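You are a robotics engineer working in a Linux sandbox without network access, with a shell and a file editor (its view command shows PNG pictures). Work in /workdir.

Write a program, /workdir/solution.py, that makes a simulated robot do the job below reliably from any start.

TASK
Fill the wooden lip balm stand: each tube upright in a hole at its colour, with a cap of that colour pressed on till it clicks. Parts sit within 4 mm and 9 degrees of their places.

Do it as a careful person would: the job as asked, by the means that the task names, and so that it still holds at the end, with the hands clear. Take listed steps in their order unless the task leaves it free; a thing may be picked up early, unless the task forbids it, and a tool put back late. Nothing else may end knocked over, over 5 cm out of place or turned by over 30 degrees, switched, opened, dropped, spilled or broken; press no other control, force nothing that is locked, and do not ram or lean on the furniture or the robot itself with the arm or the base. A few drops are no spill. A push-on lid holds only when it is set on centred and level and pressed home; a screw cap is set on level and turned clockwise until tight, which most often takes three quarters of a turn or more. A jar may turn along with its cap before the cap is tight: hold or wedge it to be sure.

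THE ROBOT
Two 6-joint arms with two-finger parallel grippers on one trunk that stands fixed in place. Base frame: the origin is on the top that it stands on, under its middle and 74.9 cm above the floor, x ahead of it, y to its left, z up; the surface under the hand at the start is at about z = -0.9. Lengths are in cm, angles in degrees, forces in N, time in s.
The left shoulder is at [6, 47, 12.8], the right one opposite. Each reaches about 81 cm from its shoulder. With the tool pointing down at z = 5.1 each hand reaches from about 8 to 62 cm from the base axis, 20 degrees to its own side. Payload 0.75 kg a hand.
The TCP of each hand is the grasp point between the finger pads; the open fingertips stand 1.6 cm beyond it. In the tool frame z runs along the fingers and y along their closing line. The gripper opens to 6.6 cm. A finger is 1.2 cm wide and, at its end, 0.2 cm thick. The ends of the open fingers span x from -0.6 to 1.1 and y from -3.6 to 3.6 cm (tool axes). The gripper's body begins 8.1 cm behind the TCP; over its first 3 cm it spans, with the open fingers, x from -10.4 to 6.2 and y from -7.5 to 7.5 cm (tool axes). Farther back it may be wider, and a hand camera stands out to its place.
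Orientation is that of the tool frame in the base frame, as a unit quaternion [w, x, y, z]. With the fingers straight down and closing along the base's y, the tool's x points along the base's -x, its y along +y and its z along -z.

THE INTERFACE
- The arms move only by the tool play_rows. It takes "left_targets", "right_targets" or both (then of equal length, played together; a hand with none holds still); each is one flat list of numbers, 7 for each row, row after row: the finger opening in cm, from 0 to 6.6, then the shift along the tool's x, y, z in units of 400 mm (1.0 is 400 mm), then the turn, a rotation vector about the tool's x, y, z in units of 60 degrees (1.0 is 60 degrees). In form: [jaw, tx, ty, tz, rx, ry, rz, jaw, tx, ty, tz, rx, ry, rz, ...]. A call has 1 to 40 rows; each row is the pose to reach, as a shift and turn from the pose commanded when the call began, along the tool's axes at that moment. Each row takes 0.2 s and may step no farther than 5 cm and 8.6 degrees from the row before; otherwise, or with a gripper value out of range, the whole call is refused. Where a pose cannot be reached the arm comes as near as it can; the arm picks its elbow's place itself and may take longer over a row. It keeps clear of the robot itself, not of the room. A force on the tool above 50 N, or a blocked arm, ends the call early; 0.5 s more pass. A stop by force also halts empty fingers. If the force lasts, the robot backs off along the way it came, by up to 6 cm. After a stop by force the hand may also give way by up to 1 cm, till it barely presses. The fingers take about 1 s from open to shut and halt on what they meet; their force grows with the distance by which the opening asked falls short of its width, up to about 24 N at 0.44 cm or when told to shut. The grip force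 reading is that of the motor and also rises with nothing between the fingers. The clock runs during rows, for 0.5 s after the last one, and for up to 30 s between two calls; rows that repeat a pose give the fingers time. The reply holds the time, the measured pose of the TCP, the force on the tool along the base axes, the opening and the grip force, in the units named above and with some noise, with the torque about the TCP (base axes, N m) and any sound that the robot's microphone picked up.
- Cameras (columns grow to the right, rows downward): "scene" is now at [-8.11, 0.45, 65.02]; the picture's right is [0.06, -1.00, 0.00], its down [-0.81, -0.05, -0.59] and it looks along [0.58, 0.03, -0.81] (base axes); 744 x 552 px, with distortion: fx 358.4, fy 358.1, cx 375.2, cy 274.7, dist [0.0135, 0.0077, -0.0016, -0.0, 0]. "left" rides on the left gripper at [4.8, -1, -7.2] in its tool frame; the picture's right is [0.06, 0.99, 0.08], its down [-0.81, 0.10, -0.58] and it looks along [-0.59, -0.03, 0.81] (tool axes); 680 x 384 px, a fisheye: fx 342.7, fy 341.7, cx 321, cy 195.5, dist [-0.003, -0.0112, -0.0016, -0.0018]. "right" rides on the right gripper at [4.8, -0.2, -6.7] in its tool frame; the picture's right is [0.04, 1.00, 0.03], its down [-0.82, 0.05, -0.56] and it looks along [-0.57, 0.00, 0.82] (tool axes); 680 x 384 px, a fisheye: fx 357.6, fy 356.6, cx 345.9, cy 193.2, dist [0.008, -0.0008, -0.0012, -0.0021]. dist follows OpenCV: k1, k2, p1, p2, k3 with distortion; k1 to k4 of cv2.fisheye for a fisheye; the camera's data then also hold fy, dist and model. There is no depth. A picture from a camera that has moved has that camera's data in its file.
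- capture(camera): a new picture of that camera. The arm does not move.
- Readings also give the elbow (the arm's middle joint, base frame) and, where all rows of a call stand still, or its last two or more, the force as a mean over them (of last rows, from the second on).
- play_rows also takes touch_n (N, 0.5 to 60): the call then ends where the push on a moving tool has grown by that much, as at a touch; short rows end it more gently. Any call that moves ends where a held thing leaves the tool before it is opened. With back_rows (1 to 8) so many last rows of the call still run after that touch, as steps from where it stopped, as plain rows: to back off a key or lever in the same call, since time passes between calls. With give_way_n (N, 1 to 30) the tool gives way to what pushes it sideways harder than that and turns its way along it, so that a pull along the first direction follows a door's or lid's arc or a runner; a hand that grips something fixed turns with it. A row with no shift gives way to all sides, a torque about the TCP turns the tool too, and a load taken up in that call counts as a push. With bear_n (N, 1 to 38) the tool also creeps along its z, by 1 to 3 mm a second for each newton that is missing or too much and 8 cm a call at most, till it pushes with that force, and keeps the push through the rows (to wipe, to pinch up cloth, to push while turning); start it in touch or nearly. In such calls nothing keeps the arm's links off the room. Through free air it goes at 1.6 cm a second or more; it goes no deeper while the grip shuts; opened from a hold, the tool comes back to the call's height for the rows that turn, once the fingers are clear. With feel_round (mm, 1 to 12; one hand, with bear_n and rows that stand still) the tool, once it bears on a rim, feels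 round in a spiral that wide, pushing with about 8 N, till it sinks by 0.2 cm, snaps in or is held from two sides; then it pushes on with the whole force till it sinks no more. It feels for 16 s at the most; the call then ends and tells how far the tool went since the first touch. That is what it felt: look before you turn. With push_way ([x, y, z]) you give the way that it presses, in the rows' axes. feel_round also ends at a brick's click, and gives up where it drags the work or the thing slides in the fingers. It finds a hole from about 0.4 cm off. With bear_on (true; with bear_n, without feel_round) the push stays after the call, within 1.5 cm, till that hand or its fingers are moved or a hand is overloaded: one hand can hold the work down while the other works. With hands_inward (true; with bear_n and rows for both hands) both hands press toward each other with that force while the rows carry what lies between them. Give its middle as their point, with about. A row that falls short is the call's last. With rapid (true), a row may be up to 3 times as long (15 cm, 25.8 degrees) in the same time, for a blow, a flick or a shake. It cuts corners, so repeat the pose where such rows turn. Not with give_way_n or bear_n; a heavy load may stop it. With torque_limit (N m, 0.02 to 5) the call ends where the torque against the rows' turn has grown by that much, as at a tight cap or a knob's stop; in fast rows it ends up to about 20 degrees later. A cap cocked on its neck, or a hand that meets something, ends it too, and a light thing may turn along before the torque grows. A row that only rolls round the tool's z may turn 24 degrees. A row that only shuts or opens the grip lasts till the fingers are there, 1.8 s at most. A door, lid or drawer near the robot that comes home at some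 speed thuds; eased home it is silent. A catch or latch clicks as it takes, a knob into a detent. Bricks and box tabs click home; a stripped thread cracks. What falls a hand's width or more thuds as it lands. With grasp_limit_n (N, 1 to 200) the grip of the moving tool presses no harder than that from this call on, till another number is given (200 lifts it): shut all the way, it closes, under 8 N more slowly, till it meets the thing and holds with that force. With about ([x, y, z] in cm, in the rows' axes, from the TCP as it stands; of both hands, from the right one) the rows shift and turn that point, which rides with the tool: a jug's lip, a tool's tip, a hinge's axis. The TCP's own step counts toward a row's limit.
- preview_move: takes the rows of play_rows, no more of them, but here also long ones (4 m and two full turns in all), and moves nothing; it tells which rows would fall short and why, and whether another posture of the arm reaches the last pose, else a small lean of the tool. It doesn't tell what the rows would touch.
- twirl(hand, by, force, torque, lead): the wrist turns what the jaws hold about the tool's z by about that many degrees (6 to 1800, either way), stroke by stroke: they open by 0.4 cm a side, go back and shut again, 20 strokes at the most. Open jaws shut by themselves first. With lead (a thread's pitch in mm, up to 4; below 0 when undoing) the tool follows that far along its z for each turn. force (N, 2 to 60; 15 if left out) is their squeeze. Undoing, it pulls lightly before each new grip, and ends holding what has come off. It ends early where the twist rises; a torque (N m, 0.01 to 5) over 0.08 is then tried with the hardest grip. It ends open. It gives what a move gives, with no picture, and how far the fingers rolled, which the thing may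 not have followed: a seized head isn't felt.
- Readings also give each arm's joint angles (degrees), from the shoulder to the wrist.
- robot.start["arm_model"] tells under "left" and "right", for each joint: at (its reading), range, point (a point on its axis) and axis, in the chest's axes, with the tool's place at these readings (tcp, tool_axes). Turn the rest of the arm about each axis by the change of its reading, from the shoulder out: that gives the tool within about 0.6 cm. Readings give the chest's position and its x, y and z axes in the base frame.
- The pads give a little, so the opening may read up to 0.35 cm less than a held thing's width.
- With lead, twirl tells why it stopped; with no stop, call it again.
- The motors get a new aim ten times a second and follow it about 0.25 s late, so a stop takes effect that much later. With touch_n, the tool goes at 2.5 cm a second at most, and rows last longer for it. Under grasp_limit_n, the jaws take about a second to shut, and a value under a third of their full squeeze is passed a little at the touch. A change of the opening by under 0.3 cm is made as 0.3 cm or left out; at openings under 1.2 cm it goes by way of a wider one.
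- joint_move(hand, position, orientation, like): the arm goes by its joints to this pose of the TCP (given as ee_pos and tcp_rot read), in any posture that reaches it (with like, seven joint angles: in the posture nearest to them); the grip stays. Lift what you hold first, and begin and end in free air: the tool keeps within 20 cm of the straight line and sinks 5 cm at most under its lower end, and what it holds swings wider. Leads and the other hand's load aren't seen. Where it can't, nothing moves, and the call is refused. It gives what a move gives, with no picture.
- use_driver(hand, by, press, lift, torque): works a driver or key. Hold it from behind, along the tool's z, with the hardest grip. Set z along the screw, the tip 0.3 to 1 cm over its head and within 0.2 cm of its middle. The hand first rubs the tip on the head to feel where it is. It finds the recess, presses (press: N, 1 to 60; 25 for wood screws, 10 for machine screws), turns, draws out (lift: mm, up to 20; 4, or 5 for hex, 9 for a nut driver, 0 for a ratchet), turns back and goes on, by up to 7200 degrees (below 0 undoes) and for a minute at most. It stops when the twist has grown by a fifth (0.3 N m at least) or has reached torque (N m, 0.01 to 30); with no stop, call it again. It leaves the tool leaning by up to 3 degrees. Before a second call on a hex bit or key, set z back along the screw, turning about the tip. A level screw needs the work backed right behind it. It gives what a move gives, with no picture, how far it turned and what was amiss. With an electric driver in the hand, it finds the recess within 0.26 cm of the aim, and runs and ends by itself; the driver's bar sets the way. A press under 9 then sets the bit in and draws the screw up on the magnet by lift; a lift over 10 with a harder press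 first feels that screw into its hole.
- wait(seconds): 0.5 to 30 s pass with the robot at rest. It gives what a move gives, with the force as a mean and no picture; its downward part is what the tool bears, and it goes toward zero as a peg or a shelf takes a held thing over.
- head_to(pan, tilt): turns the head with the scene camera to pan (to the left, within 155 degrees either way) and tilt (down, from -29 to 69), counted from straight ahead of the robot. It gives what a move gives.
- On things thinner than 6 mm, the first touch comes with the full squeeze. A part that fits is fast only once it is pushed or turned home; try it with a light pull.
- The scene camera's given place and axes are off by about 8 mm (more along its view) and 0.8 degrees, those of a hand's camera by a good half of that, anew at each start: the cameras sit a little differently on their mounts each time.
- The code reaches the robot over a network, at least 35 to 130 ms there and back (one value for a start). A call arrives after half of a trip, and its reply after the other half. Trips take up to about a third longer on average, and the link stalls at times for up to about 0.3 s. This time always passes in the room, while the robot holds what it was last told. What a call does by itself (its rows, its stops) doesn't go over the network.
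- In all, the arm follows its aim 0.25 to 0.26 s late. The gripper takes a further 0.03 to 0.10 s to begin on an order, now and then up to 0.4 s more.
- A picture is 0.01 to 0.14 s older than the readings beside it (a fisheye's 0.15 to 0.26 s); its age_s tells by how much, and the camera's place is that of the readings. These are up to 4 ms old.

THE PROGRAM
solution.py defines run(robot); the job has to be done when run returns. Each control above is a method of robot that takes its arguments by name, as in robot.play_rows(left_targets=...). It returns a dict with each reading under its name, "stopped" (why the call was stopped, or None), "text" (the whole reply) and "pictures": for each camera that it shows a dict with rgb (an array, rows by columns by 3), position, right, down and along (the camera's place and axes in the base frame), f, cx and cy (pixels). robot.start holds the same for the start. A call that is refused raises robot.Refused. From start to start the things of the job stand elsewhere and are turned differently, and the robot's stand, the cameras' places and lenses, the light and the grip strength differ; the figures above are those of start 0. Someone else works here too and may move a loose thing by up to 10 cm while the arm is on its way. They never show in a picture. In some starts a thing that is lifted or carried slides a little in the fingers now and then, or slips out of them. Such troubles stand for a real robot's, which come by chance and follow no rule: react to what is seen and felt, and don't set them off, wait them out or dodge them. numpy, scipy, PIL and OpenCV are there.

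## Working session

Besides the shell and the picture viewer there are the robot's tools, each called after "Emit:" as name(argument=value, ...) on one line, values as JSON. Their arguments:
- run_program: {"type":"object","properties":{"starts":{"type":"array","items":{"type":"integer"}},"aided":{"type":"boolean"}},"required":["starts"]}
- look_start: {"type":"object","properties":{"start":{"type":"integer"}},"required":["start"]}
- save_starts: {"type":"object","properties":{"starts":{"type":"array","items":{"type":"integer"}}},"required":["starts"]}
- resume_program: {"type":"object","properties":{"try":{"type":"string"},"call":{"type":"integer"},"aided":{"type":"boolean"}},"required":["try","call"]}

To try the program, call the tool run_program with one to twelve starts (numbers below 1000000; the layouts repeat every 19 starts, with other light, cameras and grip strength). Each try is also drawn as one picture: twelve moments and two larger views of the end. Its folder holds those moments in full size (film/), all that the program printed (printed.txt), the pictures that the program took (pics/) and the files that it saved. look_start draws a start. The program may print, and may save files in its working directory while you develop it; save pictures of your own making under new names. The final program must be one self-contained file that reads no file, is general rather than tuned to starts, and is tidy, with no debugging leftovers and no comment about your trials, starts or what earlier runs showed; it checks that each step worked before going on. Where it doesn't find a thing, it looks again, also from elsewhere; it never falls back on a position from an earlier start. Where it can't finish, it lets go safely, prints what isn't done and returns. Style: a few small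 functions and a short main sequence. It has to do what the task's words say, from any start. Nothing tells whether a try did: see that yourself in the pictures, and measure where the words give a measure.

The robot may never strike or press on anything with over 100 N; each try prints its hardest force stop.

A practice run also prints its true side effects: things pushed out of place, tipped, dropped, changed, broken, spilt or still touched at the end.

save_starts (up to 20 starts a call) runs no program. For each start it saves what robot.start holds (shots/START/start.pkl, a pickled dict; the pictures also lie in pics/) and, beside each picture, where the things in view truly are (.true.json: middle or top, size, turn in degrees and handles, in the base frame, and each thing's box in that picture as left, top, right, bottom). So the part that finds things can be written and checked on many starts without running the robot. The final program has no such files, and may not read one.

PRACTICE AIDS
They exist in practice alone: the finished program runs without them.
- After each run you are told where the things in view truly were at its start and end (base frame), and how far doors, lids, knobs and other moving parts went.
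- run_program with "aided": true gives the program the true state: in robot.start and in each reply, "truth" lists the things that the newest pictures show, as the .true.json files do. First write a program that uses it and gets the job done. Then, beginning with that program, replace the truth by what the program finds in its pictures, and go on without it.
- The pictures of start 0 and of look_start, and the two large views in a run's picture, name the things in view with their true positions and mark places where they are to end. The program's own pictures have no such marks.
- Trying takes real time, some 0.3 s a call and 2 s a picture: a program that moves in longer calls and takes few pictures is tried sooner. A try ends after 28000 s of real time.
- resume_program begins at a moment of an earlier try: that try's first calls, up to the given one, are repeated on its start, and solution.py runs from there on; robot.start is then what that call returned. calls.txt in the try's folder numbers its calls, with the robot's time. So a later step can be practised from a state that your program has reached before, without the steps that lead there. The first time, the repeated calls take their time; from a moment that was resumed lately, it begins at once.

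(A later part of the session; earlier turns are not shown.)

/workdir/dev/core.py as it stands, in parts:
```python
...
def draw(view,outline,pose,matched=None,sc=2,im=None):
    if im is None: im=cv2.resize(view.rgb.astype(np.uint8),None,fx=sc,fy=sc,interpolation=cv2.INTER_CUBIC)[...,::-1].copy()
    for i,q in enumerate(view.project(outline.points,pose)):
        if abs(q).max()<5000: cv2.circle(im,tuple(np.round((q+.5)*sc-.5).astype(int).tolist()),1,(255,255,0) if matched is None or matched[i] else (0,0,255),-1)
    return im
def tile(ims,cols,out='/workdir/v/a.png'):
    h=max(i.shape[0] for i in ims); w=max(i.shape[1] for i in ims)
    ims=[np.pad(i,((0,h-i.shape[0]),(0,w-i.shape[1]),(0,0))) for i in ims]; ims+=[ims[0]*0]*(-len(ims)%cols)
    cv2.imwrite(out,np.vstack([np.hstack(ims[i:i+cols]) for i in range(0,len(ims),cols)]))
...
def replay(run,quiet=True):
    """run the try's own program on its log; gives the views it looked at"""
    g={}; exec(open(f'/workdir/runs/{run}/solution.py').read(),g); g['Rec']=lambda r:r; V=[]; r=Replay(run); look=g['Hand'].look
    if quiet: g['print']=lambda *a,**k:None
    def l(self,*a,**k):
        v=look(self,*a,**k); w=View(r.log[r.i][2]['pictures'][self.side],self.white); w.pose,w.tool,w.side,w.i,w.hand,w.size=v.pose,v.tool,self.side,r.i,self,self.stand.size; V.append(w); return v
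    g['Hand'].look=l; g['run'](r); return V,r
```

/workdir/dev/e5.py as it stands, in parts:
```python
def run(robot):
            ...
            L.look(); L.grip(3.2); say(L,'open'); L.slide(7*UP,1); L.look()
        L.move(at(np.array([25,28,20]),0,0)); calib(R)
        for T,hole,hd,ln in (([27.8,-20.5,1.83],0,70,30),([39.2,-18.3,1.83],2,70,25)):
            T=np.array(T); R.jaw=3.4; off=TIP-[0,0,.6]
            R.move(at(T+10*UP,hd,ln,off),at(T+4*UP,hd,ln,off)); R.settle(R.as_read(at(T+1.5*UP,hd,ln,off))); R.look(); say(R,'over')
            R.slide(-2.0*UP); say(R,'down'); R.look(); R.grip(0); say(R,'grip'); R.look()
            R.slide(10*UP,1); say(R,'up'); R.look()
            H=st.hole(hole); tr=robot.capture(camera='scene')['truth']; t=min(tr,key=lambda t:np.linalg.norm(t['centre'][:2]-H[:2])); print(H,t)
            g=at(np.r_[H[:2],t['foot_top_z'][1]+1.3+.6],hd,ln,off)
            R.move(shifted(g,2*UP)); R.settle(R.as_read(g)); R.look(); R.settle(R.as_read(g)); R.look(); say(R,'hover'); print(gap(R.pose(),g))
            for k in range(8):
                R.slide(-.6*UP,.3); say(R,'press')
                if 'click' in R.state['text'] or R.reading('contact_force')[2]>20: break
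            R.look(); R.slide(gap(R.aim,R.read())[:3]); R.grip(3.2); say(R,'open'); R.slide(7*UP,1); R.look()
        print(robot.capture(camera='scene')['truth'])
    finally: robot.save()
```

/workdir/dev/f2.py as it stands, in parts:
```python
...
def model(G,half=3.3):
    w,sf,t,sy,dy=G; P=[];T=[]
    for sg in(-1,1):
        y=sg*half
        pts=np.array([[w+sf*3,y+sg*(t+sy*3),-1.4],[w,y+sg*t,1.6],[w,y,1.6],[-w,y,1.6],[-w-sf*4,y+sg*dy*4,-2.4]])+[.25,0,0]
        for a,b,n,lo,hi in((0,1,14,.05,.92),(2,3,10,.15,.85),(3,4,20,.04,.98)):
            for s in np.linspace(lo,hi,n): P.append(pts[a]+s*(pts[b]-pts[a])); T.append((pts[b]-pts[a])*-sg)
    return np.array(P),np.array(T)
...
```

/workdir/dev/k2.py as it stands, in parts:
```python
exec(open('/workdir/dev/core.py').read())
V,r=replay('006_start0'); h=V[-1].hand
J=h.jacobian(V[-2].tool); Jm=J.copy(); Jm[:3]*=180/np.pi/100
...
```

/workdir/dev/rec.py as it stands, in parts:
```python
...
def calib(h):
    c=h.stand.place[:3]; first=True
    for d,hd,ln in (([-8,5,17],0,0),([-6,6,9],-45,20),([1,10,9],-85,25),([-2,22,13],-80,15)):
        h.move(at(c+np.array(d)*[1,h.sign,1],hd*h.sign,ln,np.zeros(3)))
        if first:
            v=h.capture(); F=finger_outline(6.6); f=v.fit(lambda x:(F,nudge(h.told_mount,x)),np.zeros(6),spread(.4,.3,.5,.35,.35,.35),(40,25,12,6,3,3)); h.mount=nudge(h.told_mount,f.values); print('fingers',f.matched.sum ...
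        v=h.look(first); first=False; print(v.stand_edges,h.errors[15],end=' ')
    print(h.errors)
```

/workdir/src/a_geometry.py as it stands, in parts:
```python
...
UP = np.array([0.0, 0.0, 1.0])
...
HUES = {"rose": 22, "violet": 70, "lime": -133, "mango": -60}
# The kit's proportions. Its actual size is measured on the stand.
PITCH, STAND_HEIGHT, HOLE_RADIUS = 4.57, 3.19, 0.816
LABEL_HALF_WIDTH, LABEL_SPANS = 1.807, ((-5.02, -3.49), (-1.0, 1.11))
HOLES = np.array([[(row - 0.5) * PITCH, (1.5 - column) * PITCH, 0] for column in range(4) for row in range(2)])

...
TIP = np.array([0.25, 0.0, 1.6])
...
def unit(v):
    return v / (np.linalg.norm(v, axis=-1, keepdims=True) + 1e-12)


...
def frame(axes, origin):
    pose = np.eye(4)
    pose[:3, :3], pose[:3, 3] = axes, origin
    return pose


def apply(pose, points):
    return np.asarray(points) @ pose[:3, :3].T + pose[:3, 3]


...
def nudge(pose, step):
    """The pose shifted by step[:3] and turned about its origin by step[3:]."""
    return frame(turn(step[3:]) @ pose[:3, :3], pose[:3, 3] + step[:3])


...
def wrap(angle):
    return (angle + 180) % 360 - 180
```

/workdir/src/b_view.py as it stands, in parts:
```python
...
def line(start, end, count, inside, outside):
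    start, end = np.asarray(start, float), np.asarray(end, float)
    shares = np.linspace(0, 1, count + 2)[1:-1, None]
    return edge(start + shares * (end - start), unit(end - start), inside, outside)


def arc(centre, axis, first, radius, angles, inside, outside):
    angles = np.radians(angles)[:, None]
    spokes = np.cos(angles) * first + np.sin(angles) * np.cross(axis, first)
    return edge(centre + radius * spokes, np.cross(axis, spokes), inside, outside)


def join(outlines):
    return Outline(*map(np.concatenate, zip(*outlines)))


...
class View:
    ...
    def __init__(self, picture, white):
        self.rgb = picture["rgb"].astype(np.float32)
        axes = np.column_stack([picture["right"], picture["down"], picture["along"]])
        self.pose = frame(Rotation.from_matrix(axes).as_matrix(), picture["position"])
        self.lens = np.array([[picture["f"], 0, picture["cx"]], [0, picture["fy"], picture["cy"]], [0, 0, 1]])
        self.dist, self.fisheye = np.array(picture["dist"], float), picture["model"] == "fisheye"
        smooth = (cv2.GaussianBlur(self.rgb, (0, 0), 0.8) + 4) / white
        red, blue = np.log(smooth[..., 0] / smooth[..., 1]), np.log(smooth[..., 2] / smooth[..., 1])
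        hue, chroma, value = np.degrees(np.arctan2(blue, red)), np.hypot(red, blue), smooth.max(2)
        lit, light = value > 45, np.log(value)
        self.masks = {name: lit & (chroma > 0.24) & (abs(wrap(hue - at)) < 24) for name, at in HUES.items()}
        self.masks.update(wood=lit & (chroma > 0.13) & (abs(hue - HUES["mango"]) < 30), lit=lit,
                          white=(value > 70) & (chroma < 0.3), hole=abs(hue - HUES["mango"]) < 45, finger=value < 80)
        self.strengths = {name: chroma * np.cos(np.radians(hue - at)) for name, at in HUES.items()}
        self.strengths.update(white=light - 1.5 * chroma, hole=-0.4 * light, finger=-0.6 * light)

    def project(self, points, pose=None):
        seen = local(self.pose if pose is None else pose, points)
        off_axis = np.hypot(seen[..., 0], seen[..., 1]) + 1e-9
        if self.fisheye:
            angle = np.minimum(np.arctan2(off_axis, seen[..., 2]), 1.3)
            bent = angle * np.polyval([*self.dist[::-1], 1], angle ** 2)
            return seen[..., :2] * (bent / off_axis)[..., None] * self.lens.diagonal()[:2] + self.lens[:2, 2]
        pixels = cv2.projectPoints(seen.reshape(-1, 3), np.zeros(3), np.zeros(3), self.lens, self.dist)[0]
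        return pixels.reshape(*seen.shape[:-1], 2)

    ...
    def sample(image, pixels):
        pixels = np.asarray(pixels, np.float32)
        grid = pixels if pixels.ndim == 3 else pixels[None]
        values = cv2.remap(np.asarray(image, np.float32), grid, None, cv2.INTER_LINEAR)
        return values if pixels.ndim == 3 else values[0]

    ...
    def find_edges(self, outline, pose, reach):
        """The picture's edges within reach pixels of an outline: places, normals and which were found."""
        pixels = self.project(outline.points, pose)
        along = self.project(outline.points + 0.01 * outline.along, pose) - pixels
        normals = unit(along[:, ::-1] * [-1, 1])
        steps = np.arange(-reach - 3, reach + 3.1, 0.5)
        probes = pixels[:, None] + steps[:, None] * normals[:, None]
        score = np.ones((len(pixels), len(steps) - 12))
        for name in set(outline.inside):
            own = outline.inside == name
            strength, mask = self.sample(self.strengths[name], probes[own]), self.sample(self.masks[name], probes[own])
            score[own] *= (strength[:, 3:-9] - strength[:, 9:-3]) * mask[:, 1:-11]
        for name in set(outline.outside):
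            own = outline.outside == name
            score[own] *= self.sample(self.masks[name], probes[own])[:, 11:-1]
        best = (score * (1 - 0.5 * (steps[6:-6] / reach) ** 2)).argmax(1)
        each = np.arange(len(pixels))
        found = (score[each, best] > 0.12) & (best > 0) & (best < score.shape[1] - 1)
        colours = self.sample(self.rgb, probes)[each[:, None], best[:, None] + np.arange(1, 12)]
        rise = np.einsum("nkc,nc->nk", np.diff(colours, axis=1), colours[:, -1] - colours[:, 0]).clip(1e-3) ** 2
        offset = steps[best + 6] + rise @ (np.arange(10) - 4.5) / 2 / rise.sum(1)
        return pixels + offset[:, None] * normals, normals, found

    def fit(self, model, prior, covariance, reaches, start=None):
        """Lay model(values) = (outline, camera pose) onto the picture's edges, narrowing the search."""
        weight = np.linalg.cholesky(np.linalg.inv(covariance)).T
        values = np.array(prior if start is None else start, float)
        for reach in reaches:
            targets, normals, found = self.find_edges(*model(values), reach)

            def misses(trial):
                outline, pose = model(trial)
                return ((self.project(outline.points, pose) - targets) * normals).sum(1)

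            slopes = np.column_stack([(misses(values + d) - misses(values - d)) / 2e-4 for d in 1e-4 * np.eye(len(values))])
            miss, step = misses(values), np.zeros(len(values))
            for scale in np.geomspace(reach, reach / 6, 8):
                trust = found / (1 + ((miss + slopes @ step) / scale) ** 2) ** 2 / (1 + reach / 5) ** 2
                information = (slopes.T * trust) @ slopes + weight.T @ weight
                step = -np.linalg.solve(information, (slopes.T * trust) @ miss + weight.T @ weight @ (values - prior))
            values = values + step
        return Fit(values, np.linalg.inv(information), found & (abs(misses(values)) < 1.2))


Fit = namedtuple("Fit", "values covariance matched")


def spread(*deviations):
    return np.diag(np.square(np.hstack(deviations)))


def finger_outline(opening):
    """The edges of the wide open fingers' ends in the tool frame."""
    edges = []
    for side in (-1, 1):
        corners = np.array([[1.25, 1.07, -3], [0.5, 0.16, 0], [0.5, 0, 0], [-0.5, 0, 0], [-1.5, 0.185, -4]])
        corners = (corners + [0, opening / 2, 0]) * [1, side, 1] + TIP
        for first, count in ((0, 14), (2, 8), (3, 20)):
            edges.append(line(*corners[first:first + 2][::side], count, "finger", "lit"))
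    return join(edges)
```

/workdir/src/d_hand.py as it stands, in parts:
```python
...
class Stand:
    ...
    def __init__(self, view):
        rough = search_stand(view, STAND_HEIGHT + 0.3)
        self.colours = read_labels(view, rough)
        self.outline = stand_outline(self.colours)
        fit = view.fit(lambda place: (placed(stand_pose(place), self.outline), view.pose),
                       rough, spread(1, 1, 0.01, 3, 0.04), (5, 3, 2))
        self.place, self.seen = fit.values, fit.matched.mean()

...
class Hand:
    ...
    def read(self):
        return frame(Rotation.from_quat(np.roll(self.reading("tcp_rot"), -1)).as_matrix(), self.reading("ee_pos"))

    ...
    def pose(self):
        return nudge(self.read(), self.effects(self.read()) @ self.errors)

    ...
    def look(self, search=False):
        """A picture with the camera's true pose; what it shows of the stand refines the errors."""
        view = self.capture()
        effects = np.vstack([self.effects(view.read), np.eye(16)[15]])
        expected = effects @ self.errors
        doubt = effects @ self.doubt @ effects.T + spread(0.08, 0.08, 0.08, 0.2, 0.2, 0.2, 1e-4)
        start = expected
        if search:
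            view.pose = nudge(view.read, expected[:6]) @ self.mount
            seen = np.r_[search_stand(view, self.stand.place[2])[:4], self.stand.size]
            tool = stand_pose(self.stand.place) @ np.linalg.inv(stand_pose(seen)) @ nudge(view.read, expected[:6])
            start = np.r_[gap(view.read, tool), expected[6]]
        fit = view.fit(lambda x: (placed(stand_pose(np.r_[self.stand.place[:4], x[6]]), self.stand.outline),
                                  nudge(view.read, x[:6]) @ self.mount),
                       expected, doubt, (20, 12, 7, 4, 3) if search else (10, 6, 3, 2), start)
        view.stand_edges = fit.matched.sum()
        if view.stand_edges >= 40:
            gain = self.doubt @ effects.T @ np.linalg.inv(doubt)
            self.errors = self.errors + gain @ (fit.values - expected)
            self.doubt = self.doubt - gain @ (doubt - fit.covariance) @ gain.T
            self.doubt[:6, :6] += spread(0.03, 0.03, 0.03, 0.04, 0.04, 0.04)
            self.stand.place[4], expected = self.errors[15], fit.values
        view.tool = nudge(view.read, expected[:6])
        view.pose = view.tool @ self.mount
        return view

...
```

View /workdir/v/a.png

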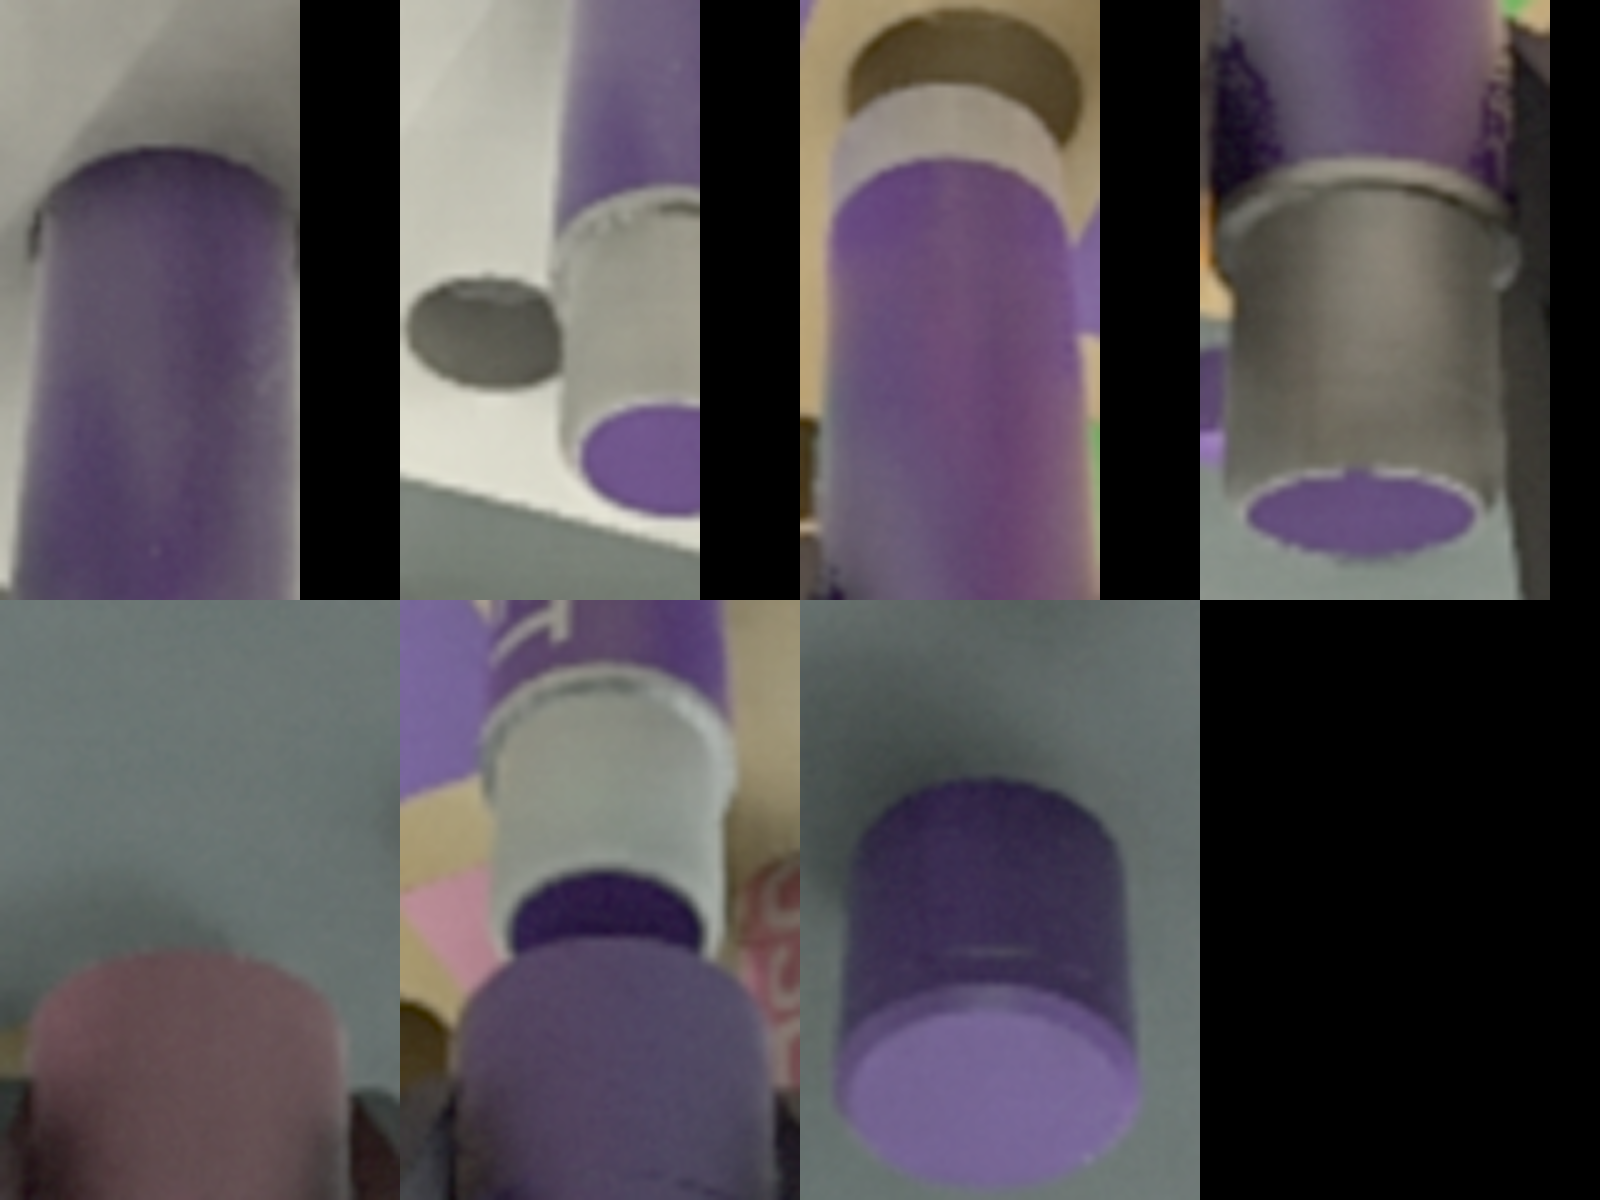

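```bash
cd /workdir
python - <<'EOF'
import re
s=open('src/a_geometry.py').read()
s=s.replace('''PITCH, STAND_HEIGHT, HOLE_RADIUS = 4.57, 3.19, 0.816
LABEL_HALF_WIDTH, LABEL_SPANS = 1.807, ((-5.02, -3.49), (-1.0, 1.11))
''','''PITCH, STAND_HEIGHT, HOLE_RADIUS, HOLE_DEPTH = 4.6, 3.2, 0.82, 2.1
LABEL_HALF_WIDTH, LABEL_SPANS = 1.82, ((-5.05, -3.51), (-1.01, 1.115))
TUBE_LENGTH, TUBE_RADIUS, NECK_LENGTH, NECK_RADIUS, BALM_RADIUS, WRAP_SPAN = 6.3, 0.76, 1.45, 0.645, 0.52, (1.6, 5.45)
CAP_LENGTH, CAP_RADIUS, CAP_BEVEL = 1.8, 0.84, 0.1
''')
open('src/a_geometry.py','w').write(s)
s=open('src/b_view.py').read()
a=s.index('        lit, light = value'); b=s.index('    def project')
s=s[:a]+'''        lit, light = value > 45, np.log(value)
        self.masks = {"any": value > 5, "lit": lit, "finger": value < 80, "white": lit & (chroma < 0.4),
                      "wood": lit & (chroma > 0.13) & (abs(hue - HUES["mango"]) < 30), "hole": abs(hue - HUES["mango"]) < 45}
        self.strengths = {"hole": -0.4 * light, "finger": -0.6 * light}
        for name, at in HUES.items():
            self.masks[name + " part"] = (value > 18) & (chroma > 0.22) & (abs(wrap(hue - at)) < 34)
            self.masks[name] = lit & (chroma > 0.24) & (abs(wrap(hue - at)) < 24)
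            self.strengths[name] = chroma * np.cos(np.radians(hue - at))
        self.tones = np.dstack([red, blue, 0.7 * light])

'''+s[b:]
s=s.replace('''            strength, mask = self.sample(self.strengths[name], probes[own]), self.sample(self.masks[name], probes[own])
            score[own] *= (strength[:, 3:-9] - strength[:, 9:-3]) * mask[:, 1:-11]
''','''            tones = self.sample(self.strengths.get(name, self.tones), probes[own])
            drop = tones[:, 3:-9] - tones[:, 9:-3]
            score[own] *= drop if name in self.strengths else np.linalg.norm(drop, axis=2)
            score[own] *= self.sample(self.masks[name], probes[own])[:, :-12]
''')
a=s.index('    def fit(self'); b=s.index('def spread')
s=s[:a]+'''
Fit = namedtuple("Fit", "values covariance matched")


def fit_edges(views, model, prior, covariance, reaches, start=None):
    """Lay model(view, values) = (outline, camera pose) onto the edges in the views, narrowing the search."""
    firmness, values = np.linalg.inv(covariance), np.array(prior if start is None else start, float)
    for reach in reaches:
        targets, normals, found = map(np.concatenate, zip(*[view.find_edges(*model(view, values), reach) for view in views]))

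        def misses(trial):
            shapes = [model(view, trial) for view in views]
            pixels = np.vstack([view.project(outline.points, pose) for view, (outline, pose) in zip(views, shapes)])
            return ((pixels - targets) * normals).sum(1)

        miss, step = misses(values), np.zeros(len(values))
        slopes = np.column_stack([(misses(values + small) - miss) / 1e-5 for small in 1e-5 * np.eye(len(values))])
        for scale in np.geomspace(reach, 0.6 + reach / 6, 8):
            trusted = slopes.T * found / (1 + ((miss + slopes @ step) / scale) ** 2) ** 2 / (1 + reach / 5) ** 2
            information = trusted @ slopes + firmness
            step = -np.linalg.solve(information, trusted @ miss + firmness @ (values - prior))
        values = values + step
    return Fit(values, np.linalg.inv(information), (found & (abs(misses(values)) < 1.2)).reshape(len(views), -1))


'''+s[b:]
open('src/b_view.py','w').write(s)
s=open('src/d_hand.py').read()
s=s.replace('view.fit(lambda place:','fit_edges([view], lambda _, place:').replace('view.fit(lambda x:','fit_edges([view], lambda _, x:')
open('src/d_hand.py','w').write(s)
s=open('dev/rec.py').read()
s=s.replace('v.fit(lambda x:','fit_edges([v],lambda _,x:')
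open('dev/rec.py','w').write(s)
EOF
cat > src/e_parts.py <<'EOF'
# ---------------------------------------------------------------- tubes and caps
# A part's pose has its origin in the middle of its top and its z up its axis.

def barrel(pose, eye, radius, top, bottom, count, inside, ends):
    """The sides of a cylinder between two depths under a part's top, and the rims named in ends."""
    axis, sight = pose[:3, 2], eye - pose[:3, 3]
    facing = sight - axis * (sight @ axis)
    flank = np.arccos(radius / max(np.linalg.norm(facing), 1.5 * radius))
    facing, edges = unit(facing), []
    for side in (-1, 1):
        rib = pose[:3, 3] + radius * (np.cos(flank) * facing + side * np.sin(flank) * np.cross(axis, facing))
        edges.append(line(*[rib - bottom * axis, rib - top * axis][::side], count, inside, "any"))
    for depth in ends:
        above = sight @ axis > -depth
        middle = -facing if above == (depth == top) else facing
        edges.append(arc(pose[:3, 3] - depth * axis, axis if above else -axis, middle, radius, np.linspace(-72, 72, 13), inside, "any"))
    return edges


def face(pose, radius, inside):
    return arc(pose[:3, 3], pose[:3, 2], pose[:3, 0], radius, np.arange(0, 360, 15), inside, "any")


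def tube_outline(pose, eye, colour):
    return join([face(pose, BALM_RADIUS, colour + " part"),
                 *barrel(pose, eye, NECK_RADIUS, 0.1, NECK_LENGTH - 0.2, 8, "white", []),
                 *barrel(pose, eye, TUBE_RADIUS, *WRAP_SPAN, 14, colour + " part", WRAP_SPAN),
                 *barrel(pose, eye, TUBE_RADIUS, WRAP_SPAN[1], TUBE_LENGTH, 4, "white", [TUBE_LENGTH])])


def cap_outline(pose, eye, colour):
    return join([face(pose, CAP_RADIUS - CAP_BEVEL, colour + " part"),
                 *barrel(pose, eye, CAP_RADIUS, CAP_BEVEL, CAP_LENGTH, 10, colour + " part", [CAP_LENGTH])])


EOF
cat > dev/g1.py <<'EOF'
exec(open('/workdir/dev/core.py').read())
V,r=replay('006_start0'); k=1.004
tr=r.start['truth']; capc=['rose','rose','violet','violet','lime','lime','mango','mango']
obs=[]
for n,t in enumerate(tr):
    tube='tube' in t['name']; top=np.r_[t['centre'][:2],t['foot_top_z'][1]]
    for j in ([3,4,5,12,13] if tube else [23,24,25,32,33]):
        v=V[j]; d=np.linalg.norm(v.pose[:3,3]-top); uv=v.project(top)
        if d<20 and 0<uv[0]<680 and 0<uv[1]<384 and not (n==0 and j>5) and not(n==9 and j>25): obs.append([tube,t['name'].split()[0] if tube else capc[n-8],frame(np.eye(3),top),[v]])
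for j,c,z in ((7,'rose',2.1),(8,'rose',2.1),(15,'violet',2.1),(16,'violet',2.1)): obs.append([True,c,frame(np.eye(3),apply(V[j].tool,TIP-[0,0,.7])+z*UP),[V[j]]])
names='TUBE_LENGTH TUBE_RADIUS NECK_RADIUS BALM_RADIUS W0 W1 CAP_LENGTH CAP_RADIUS CAP_BEVEL'.split(); W0,W1=WRAP_SPAN
def setg(G):
    g=globals(); g.update(zip(names,G)); g['WRAP_SPAN']=(g['W0'],g['W1'])
G=np.array([globals()[n] for n in names])
def mod(o): return lambda v,x:((tube_outline if o[0] else cap_outline)(nudge(o[2],np.r_[x,0]),v.pose[:3,3],o[1]),v.pose)
S=np.array([.2,.2,.15,.5,.5])
for it in range(3):
    F=[fit_edges(o[3],mod(o),np.zeros(5),spread(S),(12,8,5,3)) for o in obs]; keep=[i for i,f in enumerate(F) if f.matched.sum()>25]
    E=[obs[i][3][0].find_edges(*mod(obs[i])(obs[i][3][0],F[i].values),4) for i in keep]
    def res(z):
        setg(z[:9]); out=[[(z[0]-6.33)*100,(z[6]-1.81)*100]]
        for n,i in enumerate(keep):
            x=z[9+5*n:14+5*n]; v=obs[i][3][0]; T,N,ok=E[n]; out+=[((v.project(mod(obs[i])(v,x)[0].points)-T)*N).sum(1)[ok],x/S*.5]
        return np.concatenate(out)
    rr=least_squares(res,np.r_[G,np.concatenate([F[i].values for i in keep])],loss='soft_l1',f_scale=.5,max_nfev=8); G=rr.x[:9]; setg(G); print(dict(zip(names,(G/k).round(3).tolist())),np.median(abs(rr.fun)))
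ims=[]
for o,f in zip(obs,F):
    v=o[3][0]; O=mod(o)(v,f.values)[0]; c=v.project(O.points).mean(0).astype(int).clip([50,105],[630,279])
    if f.matched.sum()>25: print(o[0],o[1],v.i,f.values,f.matched.sum()); ims.append(draw(v,O,v.pose,f.matched[0])[2*c[1]-210:2*c[1]+210,2*c[0]-90:2*c[0]+90])
tile(ims[-16:],8)
EOF
time python dev/g1.py
```

```text
{'TUBE_LENGTH': 6.136, 'TUBE_RADIUS': 0.764, 'NECK_RADIUS': 0.67, 'BALM_RADIUS': 0.541, 'W0': 1.673, 'W1': 5.386, 'CAP_LENGTH': 1.788, 'CAP_RADIUS': 0.82, 'CAP_BEVEL': 0.06} 0.29807163331592373
{'TUBE_LENGTH': 6.279, 'TUBE_RADIUS': 0.778, 'NECK_RADIUS': 0.677, 'BALM_RADIUS': 0.544, 'W0': 1.728, 'W1': 5.518, 'CAP_LENGTH': 1.776, 'CAP_RADIUS': 0.82, 'CAP_BEVEL': 0.04} 0.3036224176233819
{'TUBE_LENGTH': 6.297, 'TUBE_RADIUS': 0.772, 'NECK_RADIUS': 0.672, 'BALM_RADIUS': 0.539, 'W0': 1.693, 'W1': 5.517, 'CAP_LENGTH': 1.759, 'CAP_RADIUS': 0.82, 'CAP_BEVEL': 0.013} 0.30574375597395637
True rose 10 [-0.03  0.06 -0.06 -0.21 -0.11] 66
True rose 14 [ 0.02 -0.03 -0.11 -0.16 -0.33] 77
True rose 17 [ 0.06 -0.12 -0.11 -0.36 -0.27] 74
True rose 45 [-0.    0.2  -0.03  0.   -0.07] 55
True rose 48 [ 0.32  0.15 -0.1   0.05 -0.41] 45
True violet 17 [ 0.02  0.13 -0.09  0.08  0.04] 29
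True violet 45 [ 0.07  0.02 -0.2   0.15 -0.2 ] 62
True violet 48 [ 0.13 -0.11 -0.15 -0.11 -0.44] 76
True lime 10 [ 0.06  0.04 -0.11 -0.24 -0.09] 69
True lime 14 [ 0.25 -0.04 -0.16  0.01 -0.48] 74
True lime 17 [ 0.26 -0.04  0.11  0.   -0.13] 29
True lime 45 [ 0.24 -0.08  0.13 -0.02 -0.13] 28
True lime 48 [ 0.08  0.1   0.01  0.08 -0.08] 28
True lime 10 [ 0.04  0.21 -0.09  0.04  0.04] 26
True lime 14 [ 0.15  0.19 -0.1  -0.07  0.05] 49
True lime 17 [ 0.25  0.17 -0.09 -0.17 -0.15] 52
True lime 45 [ 0.36  0.   -0.2  -0.16 -0.36] 64
False rose 118 [ 0.07  0.09  0.04  0.05 -0.04] 47
False rose 120 [ 0.04  0.07  0.01  0.07 -0.06] 49
False rose 83 [ 0.07  0.21  0.03 -0.12 -0.01] 48
False rose 85 [ 0.    0.15  0.04 -0.15  0.05] 48
False violet 83 [ 0.04  0.26  0.08 -0.01 -0.06] 47
False violet 83 [ 0.    0.2   0.06  0.06 -0.04] 45
False violet 118 [ 0.09  0.15  0.01 -0.   -0.13] 44
False violet 120 [ 0.07  0.14  0.01 -0.18 -0.02] 50
False mango 83 [ 0.02  0.23  0.05  0.01 -0.  ] 47
False mango 85 [-0.05  0.19  0.07 -0.07  0.1 ] 51
True rose 21 [ 0.09  0.03 -0.03 -1.17  1.06] 76
True rose 27 [ 0.14 -0.09 -0.1  -1.14  0.56] 79
True violet 52 [ 0.12  0.07 -0.   -1.08  1.85] 87
True violet 56 [ 0.15 -0.03 -0.05 -1.15  1.38] 84
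real	1m14.402s
user	1m14.961s
sys	0m1.021s
```

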